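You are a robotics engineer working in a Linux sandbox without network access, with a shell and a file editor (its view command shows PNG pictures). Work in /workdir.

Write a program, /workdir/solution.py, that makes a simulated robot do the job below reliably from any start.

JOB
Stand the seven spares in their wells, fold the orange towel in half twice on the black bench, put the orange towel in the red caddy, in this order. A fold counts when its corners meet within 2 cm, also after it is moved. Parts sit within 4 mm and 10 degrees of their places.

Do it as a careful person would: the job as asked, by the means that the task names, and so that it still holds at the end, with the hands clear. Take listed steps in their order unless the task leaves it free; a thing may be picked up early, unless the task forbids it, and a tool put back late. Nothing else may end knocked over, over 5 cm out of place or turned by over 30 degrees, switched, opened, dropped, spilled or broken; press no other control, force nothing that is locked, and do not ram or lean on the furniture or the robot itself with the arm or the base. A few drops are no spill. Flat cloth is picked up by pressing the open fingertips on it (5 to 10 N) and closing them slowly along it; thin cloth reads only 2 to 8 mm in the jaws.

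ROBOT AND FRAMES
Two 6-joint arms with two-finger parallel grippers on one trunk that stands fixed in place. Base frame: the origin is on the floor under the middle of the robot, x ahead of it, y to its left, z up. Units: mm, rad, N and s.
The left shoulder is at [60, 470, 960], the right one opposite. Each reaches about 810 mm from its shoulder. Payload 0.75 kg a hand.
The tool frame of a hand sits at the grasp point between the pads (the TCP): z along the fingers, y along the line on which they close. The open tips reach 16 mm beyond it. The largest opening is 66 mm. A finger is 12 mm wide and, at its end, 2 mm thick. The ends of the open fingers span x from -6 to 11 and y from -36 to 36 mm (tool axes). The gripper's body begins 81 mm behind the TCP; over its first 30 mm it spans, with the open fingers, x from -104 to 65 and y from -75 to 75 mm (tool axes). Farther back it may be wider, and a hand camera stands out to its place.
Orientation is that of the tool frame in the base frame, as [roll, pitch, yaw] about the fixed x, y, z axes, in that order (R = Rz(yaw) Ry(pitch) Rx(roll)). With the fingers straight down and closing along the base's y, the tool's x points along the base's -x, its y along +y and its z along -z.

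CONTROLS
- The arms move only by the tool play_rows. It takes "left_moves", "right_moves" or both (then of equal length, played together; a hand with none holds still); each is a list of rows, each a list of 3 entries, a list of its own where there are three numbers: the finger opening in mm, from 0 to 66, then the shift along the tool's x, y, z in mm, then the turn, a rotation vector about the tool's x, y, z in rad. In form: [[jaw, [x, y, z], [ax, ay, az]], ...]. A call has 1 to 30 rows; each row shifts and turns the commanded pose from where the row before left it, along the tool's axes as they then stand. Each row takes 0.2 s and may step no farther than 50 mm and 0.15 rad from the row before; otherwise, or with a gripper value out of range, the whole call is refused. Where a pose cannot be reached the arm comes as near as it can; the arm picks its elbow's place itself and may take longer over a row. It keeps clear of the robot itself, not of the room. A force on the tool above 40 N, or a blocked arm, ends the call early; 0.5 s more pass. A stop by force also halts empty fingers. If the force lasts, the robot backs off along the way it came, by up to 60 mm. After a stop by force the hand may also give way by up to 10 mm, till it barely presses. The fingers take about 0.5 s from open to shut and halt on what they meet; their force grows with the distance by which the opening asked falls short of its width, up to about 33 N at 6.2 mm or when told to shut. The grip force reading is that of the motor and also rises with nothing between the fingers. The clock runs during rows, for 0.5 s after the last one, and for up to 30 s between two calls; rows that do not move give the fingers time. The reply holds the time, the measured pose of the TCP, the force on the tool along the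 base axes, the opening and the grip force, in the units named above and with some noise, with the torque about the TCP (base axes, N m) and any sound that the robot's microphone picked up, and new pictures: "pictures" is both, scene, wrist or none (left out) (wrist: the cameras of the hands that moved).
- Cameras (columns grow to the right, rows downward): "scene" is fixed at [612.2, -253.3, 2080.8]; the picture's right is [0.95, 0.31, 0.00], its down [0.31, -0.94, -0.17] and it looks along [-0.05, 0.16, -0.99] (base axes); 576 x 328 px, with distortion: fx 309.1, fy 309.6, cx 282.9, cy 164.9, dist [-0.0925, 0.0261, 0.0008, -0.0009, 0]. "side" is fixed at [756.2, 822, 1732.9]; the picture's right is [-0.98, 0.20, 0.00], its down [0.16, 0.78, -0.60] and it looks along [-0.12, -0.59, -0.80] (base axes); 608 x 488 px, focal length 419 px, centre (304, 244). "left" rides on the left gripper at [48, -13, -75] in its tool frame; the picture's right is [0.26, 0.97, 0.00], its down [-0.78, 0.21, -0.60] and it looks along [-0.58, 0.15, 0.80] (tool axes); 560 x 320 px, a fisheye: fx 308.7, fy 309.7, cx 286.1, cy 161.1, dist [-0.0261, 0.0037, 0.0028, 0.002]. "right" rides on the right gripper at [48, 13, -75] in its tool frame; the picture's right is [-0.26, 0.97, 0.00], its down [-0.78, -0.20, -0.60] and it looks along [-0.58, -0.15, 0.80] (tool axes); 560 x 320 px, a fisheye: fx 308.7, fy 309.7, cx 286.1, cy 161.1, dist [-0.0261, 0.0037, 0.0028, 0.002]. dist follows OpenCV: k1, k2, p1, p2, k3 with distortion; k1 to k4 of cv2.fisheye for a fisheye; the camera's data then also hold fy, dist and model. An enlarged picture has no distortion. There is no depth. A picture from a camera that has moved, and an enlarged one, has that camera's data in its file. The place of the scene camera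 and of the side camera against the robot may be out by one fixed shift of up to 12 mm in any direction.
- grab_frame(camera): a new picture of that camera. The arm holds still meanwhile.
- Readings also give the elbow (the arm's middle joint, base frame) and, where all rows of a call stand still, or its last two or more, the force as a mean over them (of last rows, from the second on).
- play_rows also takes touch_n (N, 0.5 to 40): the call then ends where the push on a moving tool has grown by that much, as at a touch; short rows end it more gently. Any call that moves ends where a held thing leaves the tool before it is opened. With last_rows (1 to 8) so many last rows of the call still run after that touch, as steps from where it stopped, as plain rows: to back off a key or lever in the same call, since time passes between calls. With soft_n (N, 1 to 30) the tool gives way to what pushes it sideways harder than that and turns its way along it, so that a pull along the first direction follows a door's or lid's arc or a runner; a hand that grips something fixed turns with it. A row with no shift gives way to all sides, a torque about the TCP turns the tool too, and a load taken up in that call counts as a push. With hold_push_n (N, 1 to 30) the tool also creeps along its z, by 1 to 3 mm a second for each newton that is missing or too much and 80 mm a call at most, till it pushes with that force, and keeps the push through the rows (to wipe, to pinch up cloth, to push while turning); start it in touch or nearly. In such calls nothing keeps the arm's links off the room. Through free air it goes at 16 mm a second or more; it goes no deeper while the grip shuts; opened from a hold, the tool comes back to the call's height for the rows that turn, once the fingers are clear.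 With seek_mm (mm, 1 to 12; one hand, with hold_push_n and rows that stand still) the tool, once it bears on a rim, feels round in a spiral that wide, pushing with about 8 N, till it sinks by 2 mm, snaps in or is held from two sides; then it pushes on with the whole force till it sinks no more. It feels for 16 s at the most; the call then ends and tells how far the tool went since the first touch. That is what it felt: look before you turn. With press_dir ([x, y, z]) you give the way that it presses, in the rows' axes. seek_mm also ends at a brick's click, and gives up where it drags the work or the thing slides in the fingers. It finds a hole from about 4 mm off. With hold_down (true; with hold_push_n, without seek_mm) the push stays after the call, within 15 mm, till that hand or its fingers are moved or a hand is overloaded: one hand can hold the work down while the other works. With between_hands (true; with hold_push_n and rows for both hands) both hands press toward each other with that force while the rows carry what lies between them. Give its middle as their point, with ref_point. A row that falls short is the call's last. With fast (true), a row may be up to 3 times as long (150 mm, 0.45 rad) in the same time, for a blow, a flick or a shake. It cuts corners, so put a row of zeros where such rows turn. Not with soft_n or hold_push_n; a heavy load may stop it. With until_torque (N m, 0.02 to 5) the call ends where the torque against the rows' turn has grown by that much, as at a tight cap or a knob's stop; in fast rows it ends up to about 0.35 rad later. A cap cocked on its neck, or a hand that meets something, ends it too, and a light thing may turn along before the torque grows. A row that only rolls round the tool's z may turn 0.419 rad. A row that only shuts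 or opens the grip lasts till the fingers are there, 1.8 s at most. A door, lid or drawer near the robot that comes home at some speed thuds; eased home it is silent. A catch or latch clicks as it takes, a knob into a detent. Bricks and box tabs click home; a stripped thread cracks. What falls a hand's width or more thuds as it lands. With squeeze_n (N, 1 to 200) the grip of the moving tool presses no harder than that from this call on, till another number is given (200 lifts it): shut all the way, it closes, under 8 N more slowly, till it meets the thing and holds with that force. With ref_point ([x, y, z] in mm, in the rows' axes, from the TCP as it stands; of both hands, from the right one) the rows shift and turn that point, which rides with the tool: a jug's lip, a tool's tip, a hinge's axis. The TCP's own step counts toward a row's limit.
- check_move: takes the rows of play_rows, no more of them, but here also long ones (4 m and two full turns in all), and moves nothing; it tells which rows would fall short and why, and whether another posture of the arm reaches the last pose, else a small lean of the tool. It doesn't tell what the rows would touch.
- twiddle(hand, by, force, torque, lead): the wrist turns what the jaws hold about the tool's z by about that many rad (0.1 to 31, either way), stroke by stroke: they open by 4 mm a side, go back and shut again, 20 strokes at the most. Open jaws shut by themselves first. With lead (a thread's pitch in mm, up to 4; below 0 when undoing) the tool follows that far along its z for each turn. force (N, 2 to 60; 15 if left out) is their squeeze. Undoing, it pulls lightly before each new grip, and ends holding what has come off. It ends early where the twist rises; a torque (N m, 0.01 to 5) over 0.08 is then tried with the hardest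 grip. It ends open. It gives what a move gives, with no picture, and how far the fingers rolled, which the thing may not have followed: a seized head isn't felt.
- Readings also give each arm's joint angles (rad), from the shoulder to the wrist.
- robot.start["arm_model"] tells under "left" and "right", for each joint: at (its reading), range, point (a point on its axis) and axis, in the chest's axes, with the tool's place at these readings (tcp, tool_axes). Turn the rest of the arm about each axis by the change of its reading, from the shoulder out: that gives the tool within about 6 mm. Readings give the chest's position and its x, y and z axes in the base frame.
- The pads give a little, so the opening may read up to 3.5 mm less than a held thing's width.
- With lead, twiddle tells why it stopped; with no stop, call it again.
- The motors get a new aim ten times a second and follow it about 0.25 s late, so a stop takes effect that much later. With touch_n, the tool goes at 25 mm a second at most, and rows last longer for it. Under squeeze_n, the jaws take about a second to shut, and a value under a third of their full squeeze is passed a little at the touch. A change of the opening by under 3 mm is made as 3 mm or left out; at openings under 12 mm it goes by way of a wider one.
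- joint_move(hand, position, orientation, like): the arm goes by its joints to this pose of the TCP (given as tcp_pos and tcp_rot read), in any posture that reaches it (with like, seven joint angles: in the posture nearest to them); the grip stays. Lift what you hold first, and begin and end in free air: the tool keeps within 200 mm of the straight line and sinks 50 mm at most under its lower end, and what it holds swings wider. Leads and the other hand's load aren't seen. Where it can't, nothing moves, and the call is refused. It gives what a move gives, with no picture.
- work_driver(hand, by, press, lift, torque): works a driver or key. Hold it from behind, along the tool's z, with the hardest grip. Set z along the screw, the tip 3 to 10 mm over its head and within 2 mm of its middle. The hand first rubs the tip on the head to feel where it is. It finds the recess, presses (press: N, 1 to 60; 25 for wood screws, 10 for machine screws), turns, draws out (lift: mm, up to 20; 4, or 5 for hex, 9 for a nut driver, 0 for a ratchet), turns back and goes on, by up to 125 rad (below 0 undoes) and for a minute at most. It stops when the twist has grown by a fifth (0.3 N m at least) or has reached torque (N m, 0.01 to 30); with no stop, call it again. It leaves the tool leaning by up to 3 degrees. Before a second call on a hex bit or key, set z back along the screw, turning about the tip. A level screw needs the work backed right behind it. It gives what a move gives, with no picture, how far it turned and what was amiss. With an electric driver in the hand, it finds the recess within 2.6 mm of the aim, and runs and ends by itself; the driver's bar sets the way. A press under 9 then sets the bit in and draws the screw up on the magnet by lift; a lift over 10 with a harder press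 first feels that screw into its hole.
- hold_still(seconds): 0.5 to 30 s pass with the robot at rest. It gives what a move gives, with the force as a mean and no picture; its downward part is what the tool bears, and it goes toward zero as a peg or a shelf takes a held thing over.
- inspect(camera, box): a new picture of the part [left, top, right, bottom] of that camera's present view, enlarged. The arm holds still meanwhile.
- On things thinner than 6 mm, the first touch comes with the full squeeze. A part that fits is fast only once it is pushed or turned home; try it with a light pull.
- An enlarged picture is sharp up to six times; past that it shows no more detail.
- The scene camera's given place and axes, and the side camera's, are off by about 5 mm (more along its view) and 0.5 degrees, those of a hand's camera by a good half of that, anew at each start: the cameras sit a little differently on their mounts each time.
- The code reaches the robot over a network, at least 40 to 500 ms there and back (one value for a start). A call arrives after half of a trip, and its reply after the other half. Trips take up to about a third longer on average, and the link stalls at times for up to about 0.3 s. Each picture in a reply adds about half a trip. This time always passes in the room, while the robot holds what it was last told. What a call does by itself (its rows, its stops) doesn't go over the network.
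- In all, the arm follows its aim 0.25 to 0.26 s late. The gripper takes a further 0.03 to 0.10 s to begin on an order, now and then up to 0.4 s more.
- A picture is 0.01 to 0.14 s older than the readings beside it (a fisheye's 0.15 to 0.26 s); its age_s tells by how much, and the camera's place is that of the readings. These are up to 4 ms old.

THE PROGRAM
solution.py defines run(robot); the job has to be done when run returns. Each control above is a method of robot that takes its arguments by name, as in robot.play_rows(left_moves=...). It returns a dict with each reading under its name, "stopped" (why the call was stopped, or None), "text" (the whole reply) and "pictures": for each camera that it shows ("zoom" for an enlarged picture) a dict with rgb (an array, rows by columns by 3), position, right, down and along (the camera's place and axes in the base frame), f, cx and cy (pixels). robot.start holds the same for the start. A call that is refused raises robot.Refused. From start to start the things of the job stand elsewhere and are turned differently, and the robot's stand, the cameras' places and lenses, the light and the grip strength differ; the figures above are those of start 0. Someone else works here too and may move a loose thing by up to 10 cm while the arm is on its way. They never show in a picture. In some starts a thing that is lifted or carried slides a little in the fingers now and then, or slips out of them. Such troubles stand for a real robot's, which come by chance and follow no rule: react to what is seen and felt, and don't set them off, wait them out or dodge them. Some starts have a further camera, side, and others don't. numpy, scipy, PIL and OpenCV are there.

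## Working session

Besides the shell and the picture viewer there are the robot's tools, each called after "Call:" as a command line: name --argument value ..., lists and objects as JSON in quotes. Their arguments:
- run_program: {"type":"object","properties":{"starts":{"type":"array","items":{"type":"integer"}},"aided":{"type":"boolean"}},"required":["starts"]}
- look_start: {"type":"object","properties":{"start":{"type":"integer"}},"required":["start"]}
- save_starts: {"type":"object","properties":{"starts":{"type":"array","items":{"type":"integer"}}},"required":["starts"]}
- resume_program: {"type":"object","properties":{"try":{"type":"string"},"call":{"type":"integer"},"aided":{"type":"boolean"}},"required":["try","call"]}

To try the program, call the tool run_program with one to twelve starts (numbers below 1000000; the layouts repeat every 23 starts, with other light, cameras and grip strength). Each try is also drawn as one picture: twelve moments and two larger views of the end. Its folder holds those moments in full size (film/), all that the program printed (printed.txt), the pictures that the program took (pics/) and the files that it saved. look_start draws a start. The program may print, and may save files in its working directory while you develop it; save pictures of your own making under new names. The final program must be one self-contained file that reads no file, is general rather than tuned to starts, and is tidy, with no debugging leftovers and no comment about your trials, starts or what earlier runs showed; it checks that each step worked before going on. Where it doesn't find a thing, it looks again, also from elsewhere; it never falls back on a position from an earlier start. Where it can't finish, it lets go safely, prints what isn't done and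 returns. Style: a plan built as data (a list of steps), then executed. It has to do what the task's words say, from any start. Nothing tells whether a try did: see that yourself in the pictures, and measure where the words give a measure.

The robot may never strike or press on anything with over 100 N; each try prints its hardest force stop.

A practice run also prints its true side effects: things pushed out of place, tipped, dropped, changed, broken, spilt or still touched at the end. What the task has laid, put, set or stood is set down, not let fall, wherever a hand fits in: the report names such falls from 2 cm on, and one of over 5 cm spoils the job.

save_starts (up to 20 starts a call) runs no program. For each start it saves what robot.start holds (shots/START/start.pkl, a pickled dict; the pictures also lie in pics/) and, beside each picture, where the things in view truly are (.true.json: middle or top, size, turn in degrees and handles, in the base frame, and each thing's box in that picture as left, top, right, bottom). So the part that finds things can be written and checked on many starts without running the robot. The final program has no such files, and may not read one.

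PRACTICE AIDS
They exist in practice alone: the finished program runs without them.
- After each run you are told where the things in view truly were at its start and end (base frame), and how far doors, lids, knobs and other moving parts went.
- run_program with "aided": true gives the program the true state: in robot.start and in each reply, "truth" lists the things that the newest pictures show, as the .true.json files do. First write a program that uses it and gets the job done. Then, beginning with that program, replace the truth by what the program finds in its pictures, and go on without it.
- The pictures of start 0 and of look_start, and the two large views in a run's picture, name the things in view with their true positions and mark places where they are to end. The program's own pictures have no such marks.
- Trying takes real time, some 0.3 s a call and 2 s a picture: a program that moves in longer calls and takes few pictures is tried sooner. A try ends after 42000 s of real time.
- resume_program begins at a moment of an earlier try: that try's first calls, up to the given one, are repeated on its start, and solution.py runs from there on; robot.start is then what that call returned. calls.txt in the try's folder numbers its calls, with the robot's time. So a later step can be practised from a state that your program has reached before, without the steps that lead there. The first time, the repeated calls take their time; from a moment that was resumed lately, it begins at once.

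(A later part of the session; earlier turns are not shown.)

```bash
cd /workdir && cat src/90_towel.py
```

```text
# ---------------------------------------------------------------- folding and stowing the towel

OPEN_TOWEL, HALF_TOWEL, QUARTER_TOWEL = (400.0, 260.0), (395.0, 124.0), (200.0, 129.0)
# The stops of a pinched end: its way from the robot and toward the other end, its height, and its part of the hand's roll.
LAY_BOTH_ENDS = ((-25, -3, 170, 0), (-175, 0, 155, 0), (-90, 0, 70, 0.5), (-22, 0, 14, 1), (0, 0, 8, 1))
LAY_FIRST_END = ((0, 40, 150, 0), (-65, 20, 150, 0), (5, 10, 80, 0.5), (70, 5, 14, 1), (90, 7, 8, 1))
LAY_SECOND_END = ((0, 40, 150, 0), (-80, 35, 155, 0), (-10, 0, 80, 0.5), (55, -25, 14, 1), (90, -30, 8, 1))
# The stops of an end that is drawn straight: its way outward and from the robot, its height, and the hand's roll.
PULL = ((10, -10, 70, 0.7), (70, -40, 70, 0.7), (85, -5, 12, 0.8), (135, -5, 25, 0.6), (135, -5, 130, 0.2))
# By the number of hands at work: the clamp's inset, the pitch that holds the fold up, and the aim beyond and aside of the end.
SECOND_FOLD = {2: (GRIP_INSET, 0.0, 0, 2), 1: (48.0, 0.04, 8, 7)}


def lies_as(towel, size, leeway=1.0):
    """Whether the towel's outline is a neat rectangle of about this length and width."""
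    return max(abs(towel.length - size[0]) / 22, *np.abs(towel.widths - size[1]) / 20, towel.misfit / 1500) < leeway


def folding_place(work):
    """Where on the bench the middle of the first fold is to lie: between the arms and clear of the caddy."""
    top, between = work.top, np.mean([arm.link.shoulder for arm in work.arms], axis=0)
    place = at_height(between + 400 * top.across, work.bench)
    place += top.across * max((top.corners[0] - place) @ top.across + 180, 0)
    return place + top.along * max(between[1] + 10 - place[1], np.max((caddy_corners(work.caddy) - place) @ top.along) + 245)


def towel_ends(work):
    """For each end of the towel, the arm that works there, its near and its far corner, and the way inward from there."""
    towel = work.towel
    return [(work.arms[0], towel.corners[[3, 2]], -towel.along), (work.arms[-1], towel.corners[:2], towel.along)]


def loose_end(work, side):
    """Like towel_ends, the left (1) or the right (-1) end of a towel whose outline is no rectangle."""
    spots, top = work.towel.spots, work.top
    corners = np.array([spots[np.argmax(spots @ (far * top.across + side * top.along))] for far in (-1.2, 1.2)])
    return work.arms[0], corners, side * np.cross(unit(corners[1] - corners[0]), UP)


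def needed_pull(work):
    """How far the open towel has to come toward the robot for its middle line to be within easy reach."""
    def ease(pull):
        holds = [(arm, corners.mean(axis=0) + PINCH_FROM_END * inward - pull * work.towel.across + CLOTH * UP, inward)
                 for arm, corners, inward in towel_ends(work)]
        return min(max(arm.ease(tips_at(hold, inward, 0, pitch)) for pitch in free_pitches(work, hold, inward))
                   for arm, hold, inward in holds)

    pulls = np.arange(0, max(work.top.depth(work.towel.corners).min() - 20, 1), 10)
    return max(pulls, key=lambda pull: min(ease(pull), 0.15)) if ease(0) < 0.02 else 0


def smooth_ends(work, ends, pull=0):
    """Draws the wrinkles out of open ends of the towel: by its near edge if the bench has room, else by its far one."""
    by_far_edge = not pull and min(work.top.depth(corners[1]) for _, corners, _ in ends) < OPEN_TOWEL[1] + 15
    strokes = []
    for arm, corners, inward in ends:
        span = corners[1] - corners[0]
        way, hidden = unit(span - span @ inward * inward) * (1 if by_far_edge else -1), max(OPEN_TOWEL[1] - length(span), 0)
        strokes.append((arm, (corners[int(by_far_edge)] - 22 * way + 40 * inward + CLOTH * UP, (hidden + pull + 18) * way)))
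    note("spread", pull, by_far_edge)
    for first in range(0, len(strokes), len(work.arms)):
        slide_cloth(work, dict(strokes[first:first + len(work.arms)]))
    find_towel(work)


def check_halves(work, ends):
    """Looks whether each hand has pinched the towel's middle line, and notes how to aim the next time if not."""
    errors = {arm.name: imbalance(work, arm, unit(far - near), inward) for arm, (near, far), inward in ends}
    note("imbalance", *errors.values())
    work.pinch_trim.update({hand: np.clip(error / 4, -3, 3) for hand, error in errors.items()})
    if max(map(abs, errors.values())) > 11 + work.attempt:
        raise Mishap("the fingers hold the towel off its middle")


def halve_ends(work, ends, lay):
    """Lifts ends of the towel by their middles, so that the halves hang together, and lays them down away from the robot."""
    rig, across, routes = work.rig, work.top.across, {}
    holds = [sight_end(work, *end, CLOTH).mean(axis=0) + PINCH_FROM_END * end[2] for end in ends]
    lift, *stops = *lay, np.add(lay[-1], (25, 0, 17, 0)), np.add(lay[-1], (0, 0, 142, -1))
    for (arm, _, inward), hold in zip(ends, holds):
        sign = np.sign(inward @ work.top.along)
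        facing = sign * work.top.along
        place = folding_place(work) - facing * (length(holds[0] - holds[1]) / 2 + 5) if holds[1:] else hold
        routes[arm] = first_in_reach(arm, (
            [tips_at(hold + rise, inward, 0, pitch) for rise in (CLOTH * UP, np.dot(lift[:3], [across, inward, UP]))]
            + [tips_at(place + ahead * across + back * facing + height * UP, facing, sign * min(roll * part, roll), pitch)
               for ahead, back, height, part in stops]
            for pitch in free_pitches(work, hold + CLOTH * UP, inward) for roll in np.arange(0.6, -0.41, -0.1)))
    pinch(work, {arm: route[0].shifted(work.pinch_trim[arm.name] * across) for arm, route in routes.items()})
    check_halves(work, ends)
    rig.lines({arm: route[1:2] for arm, route in routes.items()})
    rig.lines({arm: route[2:3] for arm, route in routes.items()})
    show(work, work.towel.middle, 300)
    rig.lines({arm: route[3:-2] for arm, route in routes.items()}, touching=True)
    note("laid", arm.pose, routes[arm][-3])
    rig.grip(list(routes), 20.0)
    rig.lines({arm: route[-2:] for arm, route in routes.items()})
    find_towel(work)


def draw_straight(work):
    """Takes the halved towel by the fold at its left end and pulls the kinks out of it."""
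    rig, top, (arm, corners, inward) = work.rig, work.top, loose_end(work, 1)
    near, far = sight_end(work, arm, corners, inward, 2 * CLOTH)
    grip, pitch = scoop(work, arm, near, far, np.cross(unit(far - near), UP), length(far - near) - 34)
    route = [rolled(arm, near + grip + out * top.along + ahead * top.across + height * UP, top.across, -roll, pitch)
             for out, ahead, height, roll in PULL]
    rig.lines({arm: route[:3]}, 70.0, touching=True)
    rig.grip([arm], 30.0)
    rig.lines({arm: route[3:]}, 70.0)
    find_towel(work)


def smooth_towel(work, view):
    """Makes the open towel lie flat and within reach."""
    if abs(work.towel.length - OPEN_TOWEL[0]) > 30 or work.towel.widths.min() < 170:
        raise Unfinished("the towel doesn't lie open")
    if work.one_handed and work.stand.depth(work.towel.spots).max() > 10:
        raise Unfinished("the robot's stand leaves no room to fold the towel")
    ends = [(arm, find_end(view, corners, inward, CLOTH, 30), inward) for arm, corners, inward in towel_ends(work)]
    smooth_ends(work, ends, needed_pull(work))
    if not lies_as(work.towel, OPEN_TOWEL, 1 + work.attempt / 3):
        raise Mishap("the towel doesn't lie flat")


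def halve_end_by_end(work, view):
    """Halves the towel with one hand, or goes on with that from where a mishap left it."""
    if work.halved_ends == 0:
        smooth_towel(work, view)
        halve_ends(work, towel_ends(work)[:1], LAY_FIRST_END)
        work.halved_ends = 1
    elif work.halved_ends == 1:
        smooth_ends(work, [loose_end(work, -1)])
    if work.halved_ends == 1:
        halve_ends(work, [loose_end(work, -1)], LAY_SECOND_END)
        work.halved_ends = 2
    draw_straight(work)


def fold_along(work):
    """Smooths the towel and halves it: both ends at once, or one after the other where only one hand reaches it."""
    view = find_towel(work)
    if lies_as(work.towel, HALF_TOWEL):
        return
    if work.one_handed:
        halve_end_by_end(work, view)
    else:
        smooth_towel(work, view)
        halve_ends(work, towel_ends(work), LAY_BOTH_ENDS)
    if not lies_as(work.towel, HALF_TOWEL):
        raise Mishap("the towel's long edges don't meet")


def fold_across(work):
    """Takes the halved towel by its left end, draws it straight and lays that end on the other."""
    rig, arm, view = work.rig, work.arms[0], find_towel(work)
    towel, along, across = work.towel, work.towel.along, work.towel.across
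    if lies_as(towel, QUARTER_TOWEL):
        return
    if not lies_as(towel, HALF_TOWEL):
        raise Unfinished("the towel doesn't lie in half")
    work.hem = np.ptp(border_and_stripe(view, towel.corners[3], -along, across, 2 * CLOTH))
    near, far = sight_end(work, arm, towel.corners[[3, 2]], -along, 2 * CLOTH)
    inset, more_pitch, beyond, aside = SECOND_FOLD[len(work.arms)]
    grip, pitch = scoop(work, arm, near, far, -along, inset)
    depth, inset, pitch = -grip @ along - beyond, grip @ across + aside, max(pitch, 0)
    room = np.max((caddy_corners(work.caddy) - towel.corners[0]) @ along) + 210
    drag = along * max(room, 0 if work.one_handed else 20 - towel.corners[0, 1], 30)
    rig.line(arm, rolled(arm, near + grip + drag + 22 * across + 20 * UP, across, -0.7, pitch), 90.0)
    peek(work, arm, 300)
    corners = towel.corners[:2] + drag
    near, far = find_end(rig.zoom(np.vstack([corners, corners + 90 * along]), margin=50), corners, along, 2 * CLOTH, 40)
    work.lower_end, end = near, near + inset * across
    route = first_in_reach(arm, (
        [tips_at(end + back * along + height * UP, across, roll, pitch + more) for back, height, roll in (
            (290, 100, -0.3), (200, 175, 0.1), (110, 105, 0.25), (depth + 20, 42, lean), (depth + 3, 20, 0),
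            (-25, 36, 0), (0, 140, 0))]
        for more in np.arange(more_pitch, 0.6, 0.04) for lean in (0.6, 0.5, 0.4, 0.3, 0.2)))
    rig.lines({arm: route[:3]})
    rig.lines({arm: route[3:5]}, 60.0, touching=True)
    note("laid", depth, inset, arm.pose.p - route[4].p, arm.width)
    peek(work, arm, 100)
    rig.grip([arm], 36.0)
    rig.line(arm, route[5], 40.0)
    rig.line(arm, route[6])
    find_towel(work)
    if not lies_as(work.towel, QUARTER_TOWEL):
        raise Mishap("the towel's ends don't meet")


def in_caddy(work):
    """Whether all of the towel lies in the caddy's compartment."""
    corners = work.caddy.inverse()(work.towel.corners)[:, :2]
    return bool(np.all((corners > -CADDY_HALF - 4) & (corners < [CADDY_HALF[0] + 4, RACK_EDGE + 4])))


def open_corner(work):
    """The corner of the folded towel's outline at which its four corners meet, and the ways along and across from there."""
    towel = work.towel
    pointing = work.caddy.R @ [-1, 1, 0] if in_caddy(work) else -towel.along - towel.across
    corner = towel.corners[np.argmax(towel.corners @ pointing)] + UP * CADDY_FLOOR * in_caddy(work)
    return corner, *(axis * np.sign(axis @ (towel.middle - corner)) for axis in (towel.along, towel.across))


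def stagger(work):
    """Looks by how much layers stand out beyond others at the folded towel's open end."""
    view = find_towel(work)
    corner, inward, aside = open_corner(work)
    border, stripe = border_and_stripe(view, corner, inward, aside, 4 * CLOTH)
    lower = border if in_caddy(work) else (work.lower_end - corner) @ inward
    note("stagger", stripe - work.hem - border, lower - border)
    return max(stripe - work.hem, lower) - border


def pat_corner(work):
    """Pats down the layers that a push has raised at the folded towel's open corner."""
    corner, inward, aside = open_corner(work)
    poke(work, rack_arm(work), corner + 14 * aside, inward, (14, 60), (14, 20))
    note("patted", stagger(work))


def square_corners(work, *allowances):
    """Pushes in layers that stand out at the folded towel's open end: once, and deeper, for each allowance that they pass."""
    arm, excess, pushes = rack_arm(work), stagger(work), 0
    while pushes < len(allowances) and excess > allowances[pushes]:
        corner, inward, aside = open_corner(work)
        corner = sight_end(work, arm, np.array([corner, corner + aside * work.towel.widths.mean()]), inward, 4 * CLOTH)[0]
        poke(work, arm, corner + 16 * aside, inward, (-20, 5), (min(excess - 1, 13) + 8 * min(pushes, 1), 5))
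        excess, pushes = stagger(work), pushes + 1
    if excess > 19:
        raise Mishap("the towel's corners don't meet")
    if pushes and in_caddy(work):
        pat_corner(work)


def stowing_route(work, arm):
    """Poses that bring the hanging towel over the caddy, lay it down toward the robot and draw the fingers off it."""
    back, pitch = (105, 0.15) if work.one_handed else (75, 0)
    ahead, facing, end = work.caddy.R[:, 0], -work.caddy.R[:, 1], work.caddy([-back, 20 - GRIP_INSET, CADDY_FLOOR])
    return [rolled(arm, end + x * ahead + height * UP, facing, roll, pitch) for x, height, roll in (
        (110, 305, CARRY_ROLL), (190, 200, CARRY_ROLL), (205, 160, 0.2), (140, 90, 0.5), (50, 25, 0.6), (0, 14, 0.6),
        (-48, 30, 0.1), (-48, 130, 0))]


def stow_towel(work):
    """Takes the folded towel by its open end, carries it over the spares and lays it in the caddy the same way up."""
    rig, arm = work.rig, rack_arm(work)
    check_caddy(work)
    find_towel(work)
    towel, along, across = work.towel, work.towel.along, work.towel.across
    if not lies_as(towel, QUARTER_TOWEL):
        raise Unfinished("the towel isn't folded")
    if in_caddy(work):
        return
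    route = stowing_route(work, arm)
    near, far = sight_end(work, arm, towel.corners[:2], along, 4 * CLOTH)
    grip = near + scoop(work, arm, near, far, along)[0]
    rig.lines({arm: [rolled(arm, grip + ahead * along + height * UP, across, roll, 0) for ahead, height, roll in
                     ((10, 30, 0.7), (80, 150, CARRY_ROLL), (80, 215, CARRY_ROLL))]}, 70.0)
    rig.follow({arm: arm.swing_to(rolled(arm, grip - 40 * along + 310 * UP, across, CARRY_ROLL, 0), route[0])}, 110.0)
    peek(work, arm, 200)
    rig.lines({arm: route[1:4]}, 70.0)
    rig.lines({arm: route[4:6]}, 70.0, touching=True)
    peek(work, arm, 170)
    rig.grip([arm], 44.0)
    peek(work, arm, 170)
    rig.line(arm, route[6], 50.0)
    rig.line(arm, route[7])
    find_towel(work)
    if not (in_caddy(work) and lies_as(work.towel, QUARTER_TOWEL)):
        raise Mishap("the towel doesn't lie folded in the caddy")


def lower_towel(work, arms):
    """Brings the hands that hold the towel down to the caddy's floor, if they are over it, or else to the free bench."""
    middle = np.mean([arm.pose.p for arm in arms], axis=0)
    drop = middle[2] - work.bench - 50
    aside = at_height(folding_place(work) - middle, 0) * (work.caddy.inverse()(middle)[1] > RACK_EDGE - 40)
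    if drop > 20:
        work.rig.lines({arm: [arm.goal.shifted(aside), arm.goal.shifted(aside - UP * drop)] for arm in arms}, touching=True)
```

```bash
cd /workdir && cat src/88_cloth_handling.py src/95_plan.py
```

```text
# ---------------------------------------------------------------- handling cloth

TIP = FINGER_SECTIONS[0, 0]
LEAST_CLOTH = 1.2  # the opening under which the jaws hold no cloth
PINCH_FROM_END, PINCH_JAW, PINCH_PUSH, SLIDE_PUSH = 27.0, 50.0, 9.0, 4.0
SCOOP_ROLL, CLAMP_ROLL, CARRY_ROLL = 0.95, 0.8, 0.1
GRIP_DEPTH, GRIP_INSET = 30.0, 38.0  # how far from a folded towel's end and from its open side the fingertips clamp it


def tips_at(point, facing, roll=0.0, pitch=0.0, aside=0.0):
    """The tool pose with the fingertips at a point, swung to the left of facing by roll and along it by pitch."""
    R = turn(facing * roll) @ hand_axes(heading(facing), facing * pitch)
    return Pose(point - R @ [0, aside, TIP] + UP * 5 * abs(math.sin(pitch)), R)


def first_in_reach(arm, routes):
    """The first of these lists of poses that the arm takes with ease, or else the easiest."""
    routes = list(routes)
    eases = [min(arm.ease(*route), 0.05) for route in routes]
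    note("reach", arm.name, int(np.argmax(eases)), max(eases)) if max(eases) < 0.05 else None
    if max(eases) < -0.05:
        raise Mishap(f"the towel is out of the {arm.name} arm's reach")
    return routes[int(np.argmax(eases))]


def rolled(arm, point, facing, roll, pitch):
    """The pose with the fingertips at a point that comes as near to this roll as the arm allows."""
    changes = sorted(np.arange(-1, 1, 0.04), key=abs)
    return first_in_reach(arm, ([tips_at(point, facing, roll + change, pitch)] for change in changes))[0]


def end_borders(corners, inward, depth=100):
    """The two sides at an end of the towel and that end itself, each as a line with the cloth to its left."""
    (near, far), across = corners, unit(corners[1] - corners[0])
    lines = [(near + depth * inward, near + 8 * inward), (far + 8 * inward, far + depth * inward),
             (near + 8 * across, far - 8 * across)]
    return [line[::int(np.sign(np.cross(across, inward)[2]))] for line in lines]


def find_end(view, corners, inward, thickness, reach):
    """An end of the towel in a picture: its near and its far corner, given about where they are."""
    edges = [cloth_side(view, *line, thickness, reach) for line in end_borders(corners, inward)]
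    if None in edges:
        raise Mishap("the towel isn't where it was seen")
    found = np.array([crossing(edge, edges[2]) for edge in edges[:2]])
    tag(what="end", corners=found)
    note("end", view.source[0], found[:, :2].ravel(), (found - corners)[:, :2].ravel())
    return found


def end_viewpoint(work, arm, corners, inward):
    """The pose from which the hand's camera sees an end of the towel best: unhidden, from close by and not from one side."""
    lens, middle, things, boxes = work.rig.lens(arm), corners.mean(axis=0), obstacles(work), hand_boxes(arm.jaw)
    lens.hidden = finger_shade(lens, arm.mount, arm.jaw, 6)
    border = np.array([np.linspace(*line, 8) for line in end_borders(corners, inward)])

    def merit(pose):
        lens.pose = pose * arm.mount
        away = lens.pose.p - middle
        if arm.ease(pose) < -0.05 or abs(arm.polar(pose)[5]) > 2.2 or clearance(work, arm, pose, boxes, things) < 24:
            return -np.inf
        gaps = np.arccos(np.max(unit(border - lens.pose.p) @ unit(things - lens.pose.p).T, axis=2)) * length(away)
        seen = np.mean(in_sight(lens, lens.pixels(border), 20) & (gaps > 7), axis=1)
        return (min(arm.ease(pose), 0.05) * 10 + 2 * min(seen.min(), 0.75) + 0.3 * seen.mean() - length(away) / 800
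                - 0.5 * abs(np.cross(inward, away)[2]) / away[2] + work.dither(0.04))

    return max((aimed(arm, middle + height * UP - back * way, middle + ahead * way)
                for way in map(level, heading(inward) + np.arange(20) * math.pi / 10)
                for height in (240, 300) for back in range(20, 300, 50) for ahead in (0, 60, 120)), key=merit)


def sight_end(work, arm, corners, inward, thickness):
    """Looks with the hand's camera where exactly an end of the towel is."""
    rig, arm.jaw = work.rig, OPEN
    rig.park(*[other for other in rig.arms if other is not arm])
    rig.swing(arm, end_viewpoint(work, arm, corners, inward), rest=2)
    return find_end(rig.look(arm), corners, inward, thickness, 16)


def free_pitches(work, point, facing):
    """The pitches at which a hand can press on the cloth at this point and stay clear of the spares."""
    things, boxes = obstacles(work), hand_boxes(OPEN)
    return [0.0, *itertools.takewhile(lambda pitch: box_gap(boxes, tips_at(point, facing, 0, pitch).inverse()(things)) > 0,
                                      np.arange(0.05, 1, 0.05))]


def press_cloth(rig, goals, jaw, push):
    """Presses the fingertips on the cloth at these poses, coming from just above them."""
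    for arm in goals:
        arm.jaw = jaw
    above = {arm: goal.shifted(UP * 18) for arm, goal in goals.items()}
    rig.lines({arm: [pose] for arm, pose in above.items()}, rest=2)
    rig.settle(above, 1.5, 2)
    rig.lines({arm: [arm.goal.shifted(-UP * 16)] for arm in goals}, 40.0, touching=True)
    rig.play({arm: [None] * 8 for arm in goals}, hold_push_n=push, squeeze_n=200)
    note("pressed", [(goal.inverse() * arm.pose).p for arm, goal in goals.items()])


def slide_cloth(work, strokes):
    """Slides the flat cloth under the fingertips; each arm's stroke is a point and a shift."""
    rig = work.rig
    routes = {arm: first_in_reach(arm, ([tips_at(point + part * shift, arm.outward(point), 0, pitch) for part in (0, 1)]
                                        for pitch in free_pitches(work, point, arm.outward(point))))
              for arm, (point, shift) in strokes.items()}
    rig.follow({arm: arm.swing_to(arm.raised(route[0], 150)) for arm, route in routes.items()})
    press_cloth(rig, {arm: route[0] for arm, route in routes.items()}, 16.0, SLIDE_PUSH)
    rig.lines({arm: [arm.goal.shifted(route[1].p - route[0].p)] for arm, route in routes.items()}, 40.0, rest=2, touching=True,
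              hold_push_n=SLIDE_PUSH)
    note("slid", [(route[1].p - route[0].p, arm.pose.p - route[1].p) for arm, route in routes.items()])
    rig.lines({arm: [arm.pose.shifted(UP * 20), arm.raised(arm.pose, 150)] for arm in routes})


def pinch(work, goals):
    """Presses the open fingertips on the flat cloth at these poses and closes them slowly along it, till each hand holds it."""
    rig, arms = work.rig, list(goals)
    rig.follow({arm: arm.swing_to(arm.raised(goals[arm], 150)) for arm in arms})
    for jaw in (PINCH_JAW, PINCH_JAW + 8, OPEN):
        press_cloth(rig, {arm: goals[arm] for arm in arms}, jaw, PINCH_PUSH)
        jaws = [*np.arange(jaw, 0, -4), 0, 0, 0]
        rig.play({arm: [None] * len(jaws) for arm in arms}, jaws, hold_push_n=PINCH_PUSH)
        rig.grip(arms, 0.0)
        note("pinched", [((goals[arm].inverse() * arm.pose).p, arm.width) for arm in arms])
        rig.lines({arm: [goals[arm].shifted(UP * 20)] for arm in arms}, 50.0, rest=2)
        arms = [arm for arm in arms if arm.width < LEAST_CLOTH]
        if not arms:
            break
    check_cloth(*goals)


def imbalance(work, arm, across, inward):
    """Looks how much more of the towel lies beyond the pinching fingers than before them."""
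    view, tips = work.rig.look(arm), at_height(arm.pose(TIP * UP), work.bench)
    corners = tips - PINCH_FROM_END * inward + np.outer([-108, 108], across)
    sides = [cloth_side(view, *line, CLOTH, 30) for line in end_borders(corners, inward, 55)[:2]]
    if None in sides:
        raise Mishap("the towel's sides aren't where they should be")
    note("sides", [(np.mean(side, axis=0) - tips) @ across for side in sides])
    return 2 * (np.mean(sides, axis=(0, 1)) - tips) @ across


def check_cloth(*arms):
    for arm in arms:
        if arm.width < LEAST_CLOTH:
            raise Mishap(f"the {arm.name} hand has no hold of the towel")
        arm.least_width = LEAST_CLOTH


def scoop(work, arm, near, far, inward, inset=GRIP_INSET):
    """Slips a finger under the rounded fold at an end of the towel, slides it along that end and clamps all layers.

    Returns the way from the near corner to the fingertips, and the pitch at which the hand holds that end level.
    """
    rig, side, arm.jaw = work.rig, np.sign(np.cross(far - near, inward)[2]), OPEN
    facing, grip = side * np.cross(inward, UP), near + inset * unit(far - near)
    stops = [far - 7 * facing + depth * inward + height * UP for depth, height in ((-15, 150), (-15, 14), (-15, 3), (18, 0))]
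    stops.append(grip + (GRIP_DEPTH - 4) * inward)
    high, low, down, entered, under, clamp = first_in_reach(arm, (
        [tips_at(stop, facing, side * SCOOP_ROLL, pitch, -side * (OPEN / 2 + 1)) for stop in stops]
        + [tips_at(grip + GRIP_DEPTH * inward + 12 * UP, facing, side * CLAMP_ROLL, pitch, -side * 3)]
        for pitch in sorted(np.arange(-0.48, 0.5, 0.04), key=abs)))
    rig.swing(arm, high)
    rig.line(arm, low)
    rig.line(arm, arm.goal.nudged(down.minus(arm.pose)), 40.0, touching=True)
    rig.press(arm, 2, 6)
    note("scoop down", arm.pose.p - down.p)
    rig.line(arm, arm.goal.shifted(at_height(entered.p - arm.pose.p, 0)), 50.0, touching=True, **arm.bearing_down(2))
    note("entered", arm.pose.p - entered.p)
    rig.lines({arm: [under.shifted(UP * 3 - 14 * facing - 12 * inward), under.shifted(UP * 3)]}, 60.0, touching=True)
    note("scoop in", arm.pose.p - under.p)
    border = cloth_side(rig.look(arm), *(near + 34 * inward, near + 6 * inward)[::int(side)], 2 * CLOTH, 14)
    dragged = min((border[1] - near) @ facing, 3) if border else 0
    note("dragged", dragged)
    start, parts = arm.goal, np.minimum(np.arange(1, 11) / 8, 1)
    rig.play({arm: [arm.command(start.toward(clamp, min(1.1 * part, 1))) for part in parts]}, list(OPEN * (1 - parts)),
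             squeeze_n=200)
    note("clamped", arm.pose.p - clamp.p, arm.width)
    peek(work, arm)
    check_cloth(arm)
    return at_height(arm.pose(TIP * UP) - near - dragged * facing, 0), math.asin(clamp.R[:, 2] @ facing)


def poke(work, arm, point, facing, start, end):
    """Moves the shut fingertips from start to end and back; each is a distance ahead of a point and a height over it."""
    rig, arm.jaw = work.rig, 0.0
    high, first, last = first_in_reach(arm, (
        [tips_at(point + ahead * facing + height * UP, facing, 0, pitch) for ahead, height in ((start[0], 130), start, end)]
        for pitch in np.arange(0.1, 0.8, 0.04)))
    rig.swing(arm, high)
    rig.line(arm, first, 80.0)
    rig.line(arm, arm.goal.nudged(last.minus(arm.pose)), 25.0, rest=2, touching=True)
    note("squared", end, arm.pose.p - last.p)
    peek(work, arm)
    rig.lines({arm: [first, high]})


# ---------------------------------------------------------------- the plan

TRIES = 10
Step = collections.namedtuple("Step", "what action arguments", defaults=[()])

PLAN = [
    Step("find the red caddy", find_caddy),
    Step("find the bench and the towel", find_bench),
    Step("calibrate the arms by the caddy", calibrate_arms),
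    *[Step(f"stand the {name} in its well", seat_spare, (name,)) for name in SPARES],
    Step("check that all spares stand in their wells", check_seats),
    Step("fold the towel in half along its length", fold_along),
    Step("fold the towel in half across", fold_across),
    Step("square the towel's corners", square_corners, (10, 10, 11)),
    Step("put the towel in the caddy", stow_towel),
    Step("square the towel's corners in the caddy", square_corners, (14.7, 14.7)),
    Step("check that the spares still stand in their wells", check_spares_stayed),
]


def free_hands(work):
    """Puts down what is held, opens the hands and lifts them clear."""
    holding = [arm for arm in work.arms if arm.least_width]
    if holding and work.held:
        lay_aside(work)
    elif holding:
        lower_towel(work, holding)
    work.held = None
    for arm in work.arms:
        if arm.jaw < arm.width + 3:
            work.rig.grip([arm], min(max(arm.width + 2 * FINGER_GAP, 30), OPEN), 2)
    for arm in work.arms:
        rise(work, arm)


def carry_out(work, step):
    """Does a step; after a mishap, frees the hands and tries it again."""
    for work.attempt in range(TRIES):
        try:
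            if work.attempt:
                free_hands(work)
            return step.action(work, *step.arguments)
        except (Mishap, ValueError, cv2.error, work.rig.robot.Refused) as mishap:
            note("MISHAP", step.what, mishap)
            print(f"While trying to {step.what}: {mishap}")
    raise Unfinished(f"it went wrong {TRIES} times")


def run(robot):
    work = Workplace(robot)
    for index, step in enumerate(PLAN):
        try:
            carry_out(work, step)
        except Unfinished as reason:
            with contextlib.suppress(Unfinished, Mishap, robot.Refused):
                free_hands(work)
                work.rig.park(*work.rig.arms)
            print(f"Stopped: {reason}. Not done: {'; '.join(step.what for step in PLAN[index:])}.")
            return
    print("The job is done.")
```

```bash
cd /workdir && cat src/38_cloth.py; cat dev/z1.py
```

```text
# ---------------------------------------------------------------- the bench and the towel in pictures

BENCH_SIZE = np.array([680.0, 1180.0])
CLOTH = 4.0  # what a layer adds to the height
WHITES = ((0.78, 0.9), (0.92, 0.97))  # the exposures from which on a pixel is white cloth: on a dull and on a shining bench


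class Plan:
    """A level grid of points, to see a picture as if from straight above."""

    def __init__(self, frame, half, step):
        self.frame, self.step, self.low = frame, step, -np.array(half, float)
        x, y = np.meshgrid(*[np.arange(-h, h + step / 2, step) for h in half])
        self.points = frame(np.dstack([x, y, 0 * x]))

    def of(self, view, image):
        pixels = view.pixels(self.points)
        return (sample(image, pixels).T * in_sight(view, pixels, 1).T).T

    def place(self, cells):
        cells = np.reshape(cells, (-1, 2))
        return self.frame(np.column_stack([cells * self.step + self.low, np.zeros(len(cells))]))

    def at(self, image, points):
        return sample(image, (self.frame.inverse()(points)[None, :, :2] - self.low) / self.step)[0]

    def disc(self, radius):
        size = 2 * int(radius / self.step) + 1
        return cv2.getStructuringElement(cv2.MORPH_ELLIPSE, (size, size))


class Outline:
    """Four corners, counterclockwise from the near right one; the long sides are the near and the far one."""

    def __init__(self, corners):
        self.corners = np.array(corners, float)
        self.middle = self.corners.mean(axis=0)
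        a, b, c, d = self.corners
        self.along = unit(c + d - a - b)
        self.across = np.cross(self.along, UP)
        self.length = float((c + d - a - b) @ self.along / 2)
        self.widths = np.array([b - a, c - d]) @ self.across

    @classmethod
    def rectangle(cls, frame, size):
        return cls(frame(np.column_stack([-CORNER_SIGNS * size / 2, np.zeros(4)])))

    @classmethod
    def around(cls, points, away):
        """The least rectangle round the points, with its near side opposite to the direction away."""
        middle, sides, angle = cv2.minAreaRect(points[:, :2].astype(np.float32))
        across = level(math.radians(angle + 90 * (sides[0] > sides[1])))
        frame = Pose(at_height(middle, points[0, 2]), about_z(heading(across * np.sign(across @ away))))
        return cls.rectangle(frame, sorted(sides))

    def sides(self):
        return zip(self.corners, np.roll(self.corners, -1, axis=0))

    def depth(self, points):
        """How far inside the points lie; negative outside."""
        inward = np.cross(UP, unit(np.roll(self.corners, -1, axis=0) - self.corners))
        return np.min(np.asarray(points) @ inward.T - np.sum(self.corners * inward, axis=1), axis=-1)


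def largest_blob(mask):
    _, labels, stats, _ = cv2.connectedComponentsWithStats(mask.astype(np.uint8), connectivity=4)
    return labels == 1 + (np.argmax(stats[1:, cv2.CC_STAT_AREA]) if len(stats) > 1 else 0)


@per_view
def exposure(view):
    """The picture's red and green, as parts of the most that it shows of each."""
    return view.rgb[..., :2] / np.maximum(np.percentile(view.rgb[::3, ::3, :2], 99.8, axis=(0, 1)), 210).astype(np.float32)


@per_view
def orangeness(view):
    """How much of each pixel is the towel's orange, which glare makes a pale yellow, from 0 to 1."""
    r, g, b = np.moveaxis(balanced(view) + 0.12, -1, 0)
    hue, glaring = (g - b) / np.maximum(r - b, 1e-3), exposure(view) > 0.92
    return (ramp((g - b) / g * (1 + 0.6 * glaring.all(axis=2)), 0.06, 0.2) * ramp(hue, 0.22, 0.34)
            * np.maximum(ramp(hue, 0.9, 0.75), glaring[..., 0]))


@per_view
def clothness(view, white=WHITES[0]):
    """How much of each pixel is the towel, be it orange, or white by a stripe or by glare."""
    return np.maximum(orangeness(view), ramp(exposure(view).min(axis=2), *white))


def spot_bench(view, caddy, stand):
    """The bench's top: the rectangle of its size, with the caddy on it, whose sides lie best on edges off the robot's stand."""
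    light = np.log(view.rgb.astype(np.float32) + 20)
    plain = cv2.erode((redness(view.rgb) < 0.5).astype(np.float32), np.ones((3, 3)), borderValue=0)
    best = (-np.inf, None)
    for angle in np.radians(np.arange(-20, 20.1, 0.5)):
        plan = Plan(caddy * Pose(R=about_z(angle)), BENCH_SIZE - CADDY_HALF, 5.0)
        picture, usable = plan.of(view, light), cv2.erode(plan.of(view, plain), np.ones((3, 3))) > 0.9
        steps = np.minimum(np.abs(np.gradient(picture, axis=(0, 1))).max(axis=3), 0.07) * usable * (stand.depth(plan.points) < 0)
        width, depth = (BENCH_SIZE / plan.step).astype(int)
        ends, sides = np.cumsum(steps[0] - steps[1], axis=1), np.cumsum(steps[1] - steps[0], axis=0)
        ends, sides = ends[:, width:] - ends[:, :-width], sides[depth:] - sides[:-depth]
        score = ends[depth:] + ends[:-depth] + ndimage.maximum_filter1d(sides, 13)[:, width:] + sides[:, :-width]
        corner = np.unravel_index(np.argmax(score), score.shape)[::-1]
        middle = plan.place(corner + BENCH_SIZE / 2 / plan.step)[0]
        best = max(best, (score.max(), Pose(middle, plan.frame.R)), key=lambda b: b[0])
    return Outline.rectangle(best[1], BENCH_SIZE)


def cloth_side(view, start, end, thickness, reach, whites=WHITES):
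    """The towel's border near the line from start to end, with the cloth to its left: its two ends, or None."""
    along, middle = unit(end - start), (start + end) / 2
    outward = np.cross(along, UP)
    height = thickness if (view.pose.p - middle) @ outward < 0 else min(thickness / 3, 5)
    plan = Plan(Pose(middle + UP * height, about_z(heading(outward))), (reach + 4, length(end - start) / 2), 0.5)
    sums = np.cumsum(cv2.blur(plan.of(view, 2 * clothness(view, whites[0]) - 1), (1, 5))[::4], axis=1)
    step = (2 * sums[:, 8:-8] - sums[:, :-16] - sums[:, 16:]) / 16
    clear = step.max(axis=1) >= np.clip(np.percentile(step.max(axis=1), 65), 0.53, 0.62)
    stations, offsets = np.linspace(0, 1, len(step))[clear], np.argmax(step, axis=1)[clear] * 0.5 - reach
    if clear.mean() < 0.25:
        return cloth_side(view, start, end, thickness, reach, whites[1:]) if whites[1:] else None
    line = np.array([0, np.median(offsets)])
    for width in (8, 4, 2, 2):
        line = np.polyfit(stations, offsets, 1, w=1 / (1 + ((offsets - np.polyval(line, stations)) / width) ** 2))
    return start + outward * line[1], end + outward * line.sum()


def crossing(first, second):
    (a, b), (c, d) = first, second
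    return a + (b - a) * np.cross(c - a, d - c)[2] / np.cross(b - a, d - c)[2]


def spot_towel(view, bench):
    """The outline of the towel, open or folded, in an overview; None if there is none."""
    plan = Plan(Pose(bench.middle + 5 * UP, about_z(heading(bench.across))), BENCH_SIZE / 2 + 60, 2.0)
    bright, on_bench = balanced(view)[..., 0] > 1.15, bench.depth(plan.points) > -20
    orange, cloth = (cv2.medianBlur((plan.of(view, image * bright) * on_bench > 0.5).astype(np.uint8), 5)
                     for image in (orangeness(view), clothness(view)))
    solid = cv2.morphologyEx(cloth & cv2.dilate(orange, plan.disc(24)), cv2.MORPH_CLOSE, plan.disc(16))
    body = largest_blob(cv2.morphologyEx(solid, cv2.MORPH_OPEN, plan.disc(40)))
    if not body.any() or not solid[body].all():
        return None
    rough = Outline.around(plan.place(np.argwhere(body)[:, ::-1]) - 5 * UP, bench.across + 0.3 * bench.along)
    outline = rough
    for reach in (45, 12):
        sides = [(a + 10 * unit(b - a), b - 10 * unit(b - a)) for a, b in outline.sides()]
        sides = [cloth_side(view, *side, 4e5 / (rough.length * rough.widths[0]), reach) or side for side in sides]
        outline = Outline([crossing(sides[i - 1], sides[i]) for i in range(4)])
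    inside, cloth = outline.depth(plan.points) * view.holds(view.pixels(plan.points), 4), largest_blob(solid & cloth | body)
    outline.misfit = float(np.sum(cloth & (inside < -6)) + np.sum(~cloth & (inside > 6))) * plan.step ** 2
    outline.spots = plan.points[cloth] - 5 * UP
    return outline


def border_and_stripe(view, corner, inward, aside, thickness):
    """How far inward from a corner of the outline the cloth begins, and how far the top layer's first stripe lies."""
    depths = np.arange(-30, 120, 0.5)
    grid = corner + depths[:, None] * inward + np.arange(14, 38, 2)[:, None, None] * aside
    orange = np.median(sample(orangeness(view), view.pixels(grid + UP * 0.6 * thickness)), axis=0)
    pale = np.median(sample(view.rgb[..., 2], view.pixels(grid + UP * 1.2 * thickness)), axis=0)
    border = depths[np.argmin(np.cumsum(orange - 0.5)[depths < 30])]
    band = -ndimage.gaussian_filter1d(pale, 18, order=2) * (np.abs(depths - border - 65) < 35)
    return float(border), float(depths[np.argmax(band)])


def roughness(view, towel, points):
    """How much the shading tells of wrinkles round these points of the open towel."""
    plan = Plan(Pose(towel.middle + 4 * UP, about_z(heading(towel.across))), (150, 225), 2.0)
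    plain = cv2.erode((plan.of(view, orangeness(view)) > 0.9).astype(np.float32), plan.disc(6))
    light = plan.of(view, np.log(view.rgb[..., :2].mean(axis=2, dtype=np.float32) + 10))
    fine, broad = (cv2.GaussianBlur(light * plain, (0, 0), blur) / (cv2.GaussianBlur(plain, (0, 0), blur) + 1e-6)
                   for blur in (2, 7))
    shade = cv2.GaussianBlur(np.abs(fine - broad) * plain, (0, 0), 3)
    return plan.at(cv2.GaussianBlur(cv2.dilate(shade, plan.disc(24)), (0, 0), 4), points) / np.percentile(shade, 99.5)


def snap(w,rad=290):
    show(w,w.towel.middle+40*UP,rad); tr(w)
def tc(w):
    """true corners in the program's frame, in the outline's order"""
    w.rig.look(); c=np.array(truths(LOG[-1][2])['orange towel']['own_corners'],float); c[:,2]=w.bench
    if not hasattr(w,'g'): w.g=w.towel.corners.mean(0)-c.mean(0)
    return c+w.g
def expSmooth(w):
    smooth_towel(w,find_towel(w)); tc(w); ck(w,'smooth'); expK(w)
def rel(w):
    c=tc(w); along=unit(c[3]-c[0]); across=np.cross(along,UP); M=np.array([across,along]).T
    note('REL R',(c[1]-c[0])@M,'L',(c[2]-c[3])@M,'len',round(length(c[3]-c[0])),round(length(c[2]-c[1])))
def flip(w,which):
    rig=w.rig; arm=w.arms[0]; c=tc(w); along=unit(c[3]-c[0]); across=np.cross(along,UP)
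    far,near,sign=(c[2],c[3],-1) if which=='L' else (c[1],c[0],1)
    s=w.towel.spots; bis=unit(at_height(s[np.linalg.norm((s-far)[:,:2],axis=1)<45].mean(0)-far,0))
    f0=about_z(-sign*math.pi/4)@bis; out=sign*np.cross(f0,UP); facing=sign*along
    note('turned',math.degrees(math.asin(np.cross(facing,f0)[2])),(far-near)@across,(far-near)@facing)
    hold=far+FROM_END*f0-INSET*out
    pinch(w,{arm:rolled(arm,hold+CLOTH*UP,f0,0,0)})
    arc=ARC1 if which==ORDER[0] and len(ORDER)>1 else ARC2
    P=lambda a,i,h,roll,yaw=0: rolled(arm,near+a*across+i*facing+h*UP,about_z(sign*yaw)@facing,sign*roll,0)
    for k,stop in enumerate(arc):
        rig.lines({arm:[P(*stop)]},70.,touching=True)
        if k-len(arc) in SNAPS: snap(w)
    rig.grip([arm],24.); a,i,h,roll=stop[:4]
    rig.lines({arm:[P(a-30,i,h+12,roll),P(a-30,i,130,0)]})
    find_towel(w); rel(w); ck(w,which)
def expK(w):
    for which in ORDER: flip(w,which)
FROM_END,INSET=18,12
SNAPS=(-1,)
ARC1=[(215,18,55,0),(140,14,90,0),(80,10,55,-.3),(45,8,18,-.5)]
ARC2=[(200,70,60,0,.4),(140,10,90,0),(80,-5,55,-.3),(45,5,18,-.5)]
def expN(w):
    arm=w.arms[0]; rel(w)
    for which,a,i,da,di in STROKES:
        c=tc(w); along=unit(c[3]-c[0]); across=np.cross(along,UP)
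        far,near,sign=(c[2],c[3],-1) if which=='L' else (c[1],c[0],1)
        shift=near-far if da is None else da*across+di*sign*along
        slide_cloth(w,{arm:(far+a*across+i*sign*along+2*CLOTH*UP,shift)})
        find_towel(w); rel(w)
def stroke(w,arm,point,shift):
    rig=w.rig
    route=first_in_reach(arm, ([tips_at(point + part * shift, arm.outward(point), 0, pitch) for part in (0, 1)] for pitch in free_pitches(w, point, arm.outward(point))))
    rig.swing(arm,arm.raised(route[0],150))
    press_cloth(rig,{arm:route[0]},SJAW,SPUSH)
    goal=arm.pose.p+shift
    for k in range(2):
        rig.line(arm,arm.goal.shifted(at_height(goal-arm.pose.p,0)),40.0,rest=2,touching=True,hold_push_n=SPUSH)
    note('slid',shift,arm.pose.p-goal)
    rig.lines({arm:[arm.pose.shifted(UP*20),arm.raised(arm.pose,150)]})
def correct(w,n=4):
    arm=w.arms[0]
    for k in range(n):
        c=tc(w); along=unit(c[3]-c[0]); across=np.cross(along,UP)
        far,near,sign=max([(c[2],c[3],-1),(c[1],c[0],1)],key=lambda e:length(e[0]-e[1]))
        if length(far-near)<6: break
        stroke(w,arm,far+22*across+22*sign*along+2*CLOTH*UP,near-far); rel(w)
    find_towel(w); ck(w,'corrected')
def expKC(w):
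    expK(w); correct(w)
SJAW,SPUSH=16.,4.
FROM_END,INSET=22,30
SNAPS=()
ARC1=[(200,22,50,0),(140,18,80,0),(100,15,50,0),(75,15,18,0)]
ARC2=[(200,95,50,0,.4),(140,70,80,0),(100,45,50,0),(70,25,18,0)]
FROM_END,INSET=20,12
ARC1=[(200,20,55,0),(140,16,90,0),(90,14,60,0),(50,14,18,0)]
ARC2=[(200,95,55,0,.4),(135,70,95,0),(80,40,60,0),(30,18,18,0)]
def expQ(w):
    arm=rack_arm(w); stagger(w)
    for d,a,s in QS:
        corner,inward,aside=open_corner(w)
        corner = sight_end(w, arm, np.array([corner, corner + aside * w.towel.widths.mean()]), inward, 4 * CLOTH)[0]
        stroke(w,arm,corner+d*inward+a*aside+20*UP,-s*inward); stagger(w)
QS=[(34,22,10),(30,22,8)]
def expP(w):
    find_towel(w); w.g=np.zeros(3); c=tc(w); w.g=w.towel.corners[[0,3]].mean(0)-c.mean(0); rel(w)
    for which,a,i,s in PS:
        t=w.towel; arm,corners,inward=towel_ends(w)[which=='R']
        stroke(w,arm,corners[0]+a*t.across+i*inward+2*CLOTH*UP,-s*t.along); find_towel(w); rel(w)
    for step in PLAN[12:15]:
        if 'square' not in step.what: note('STEP',step.what); carry_out(w,step); stagger(w)
```

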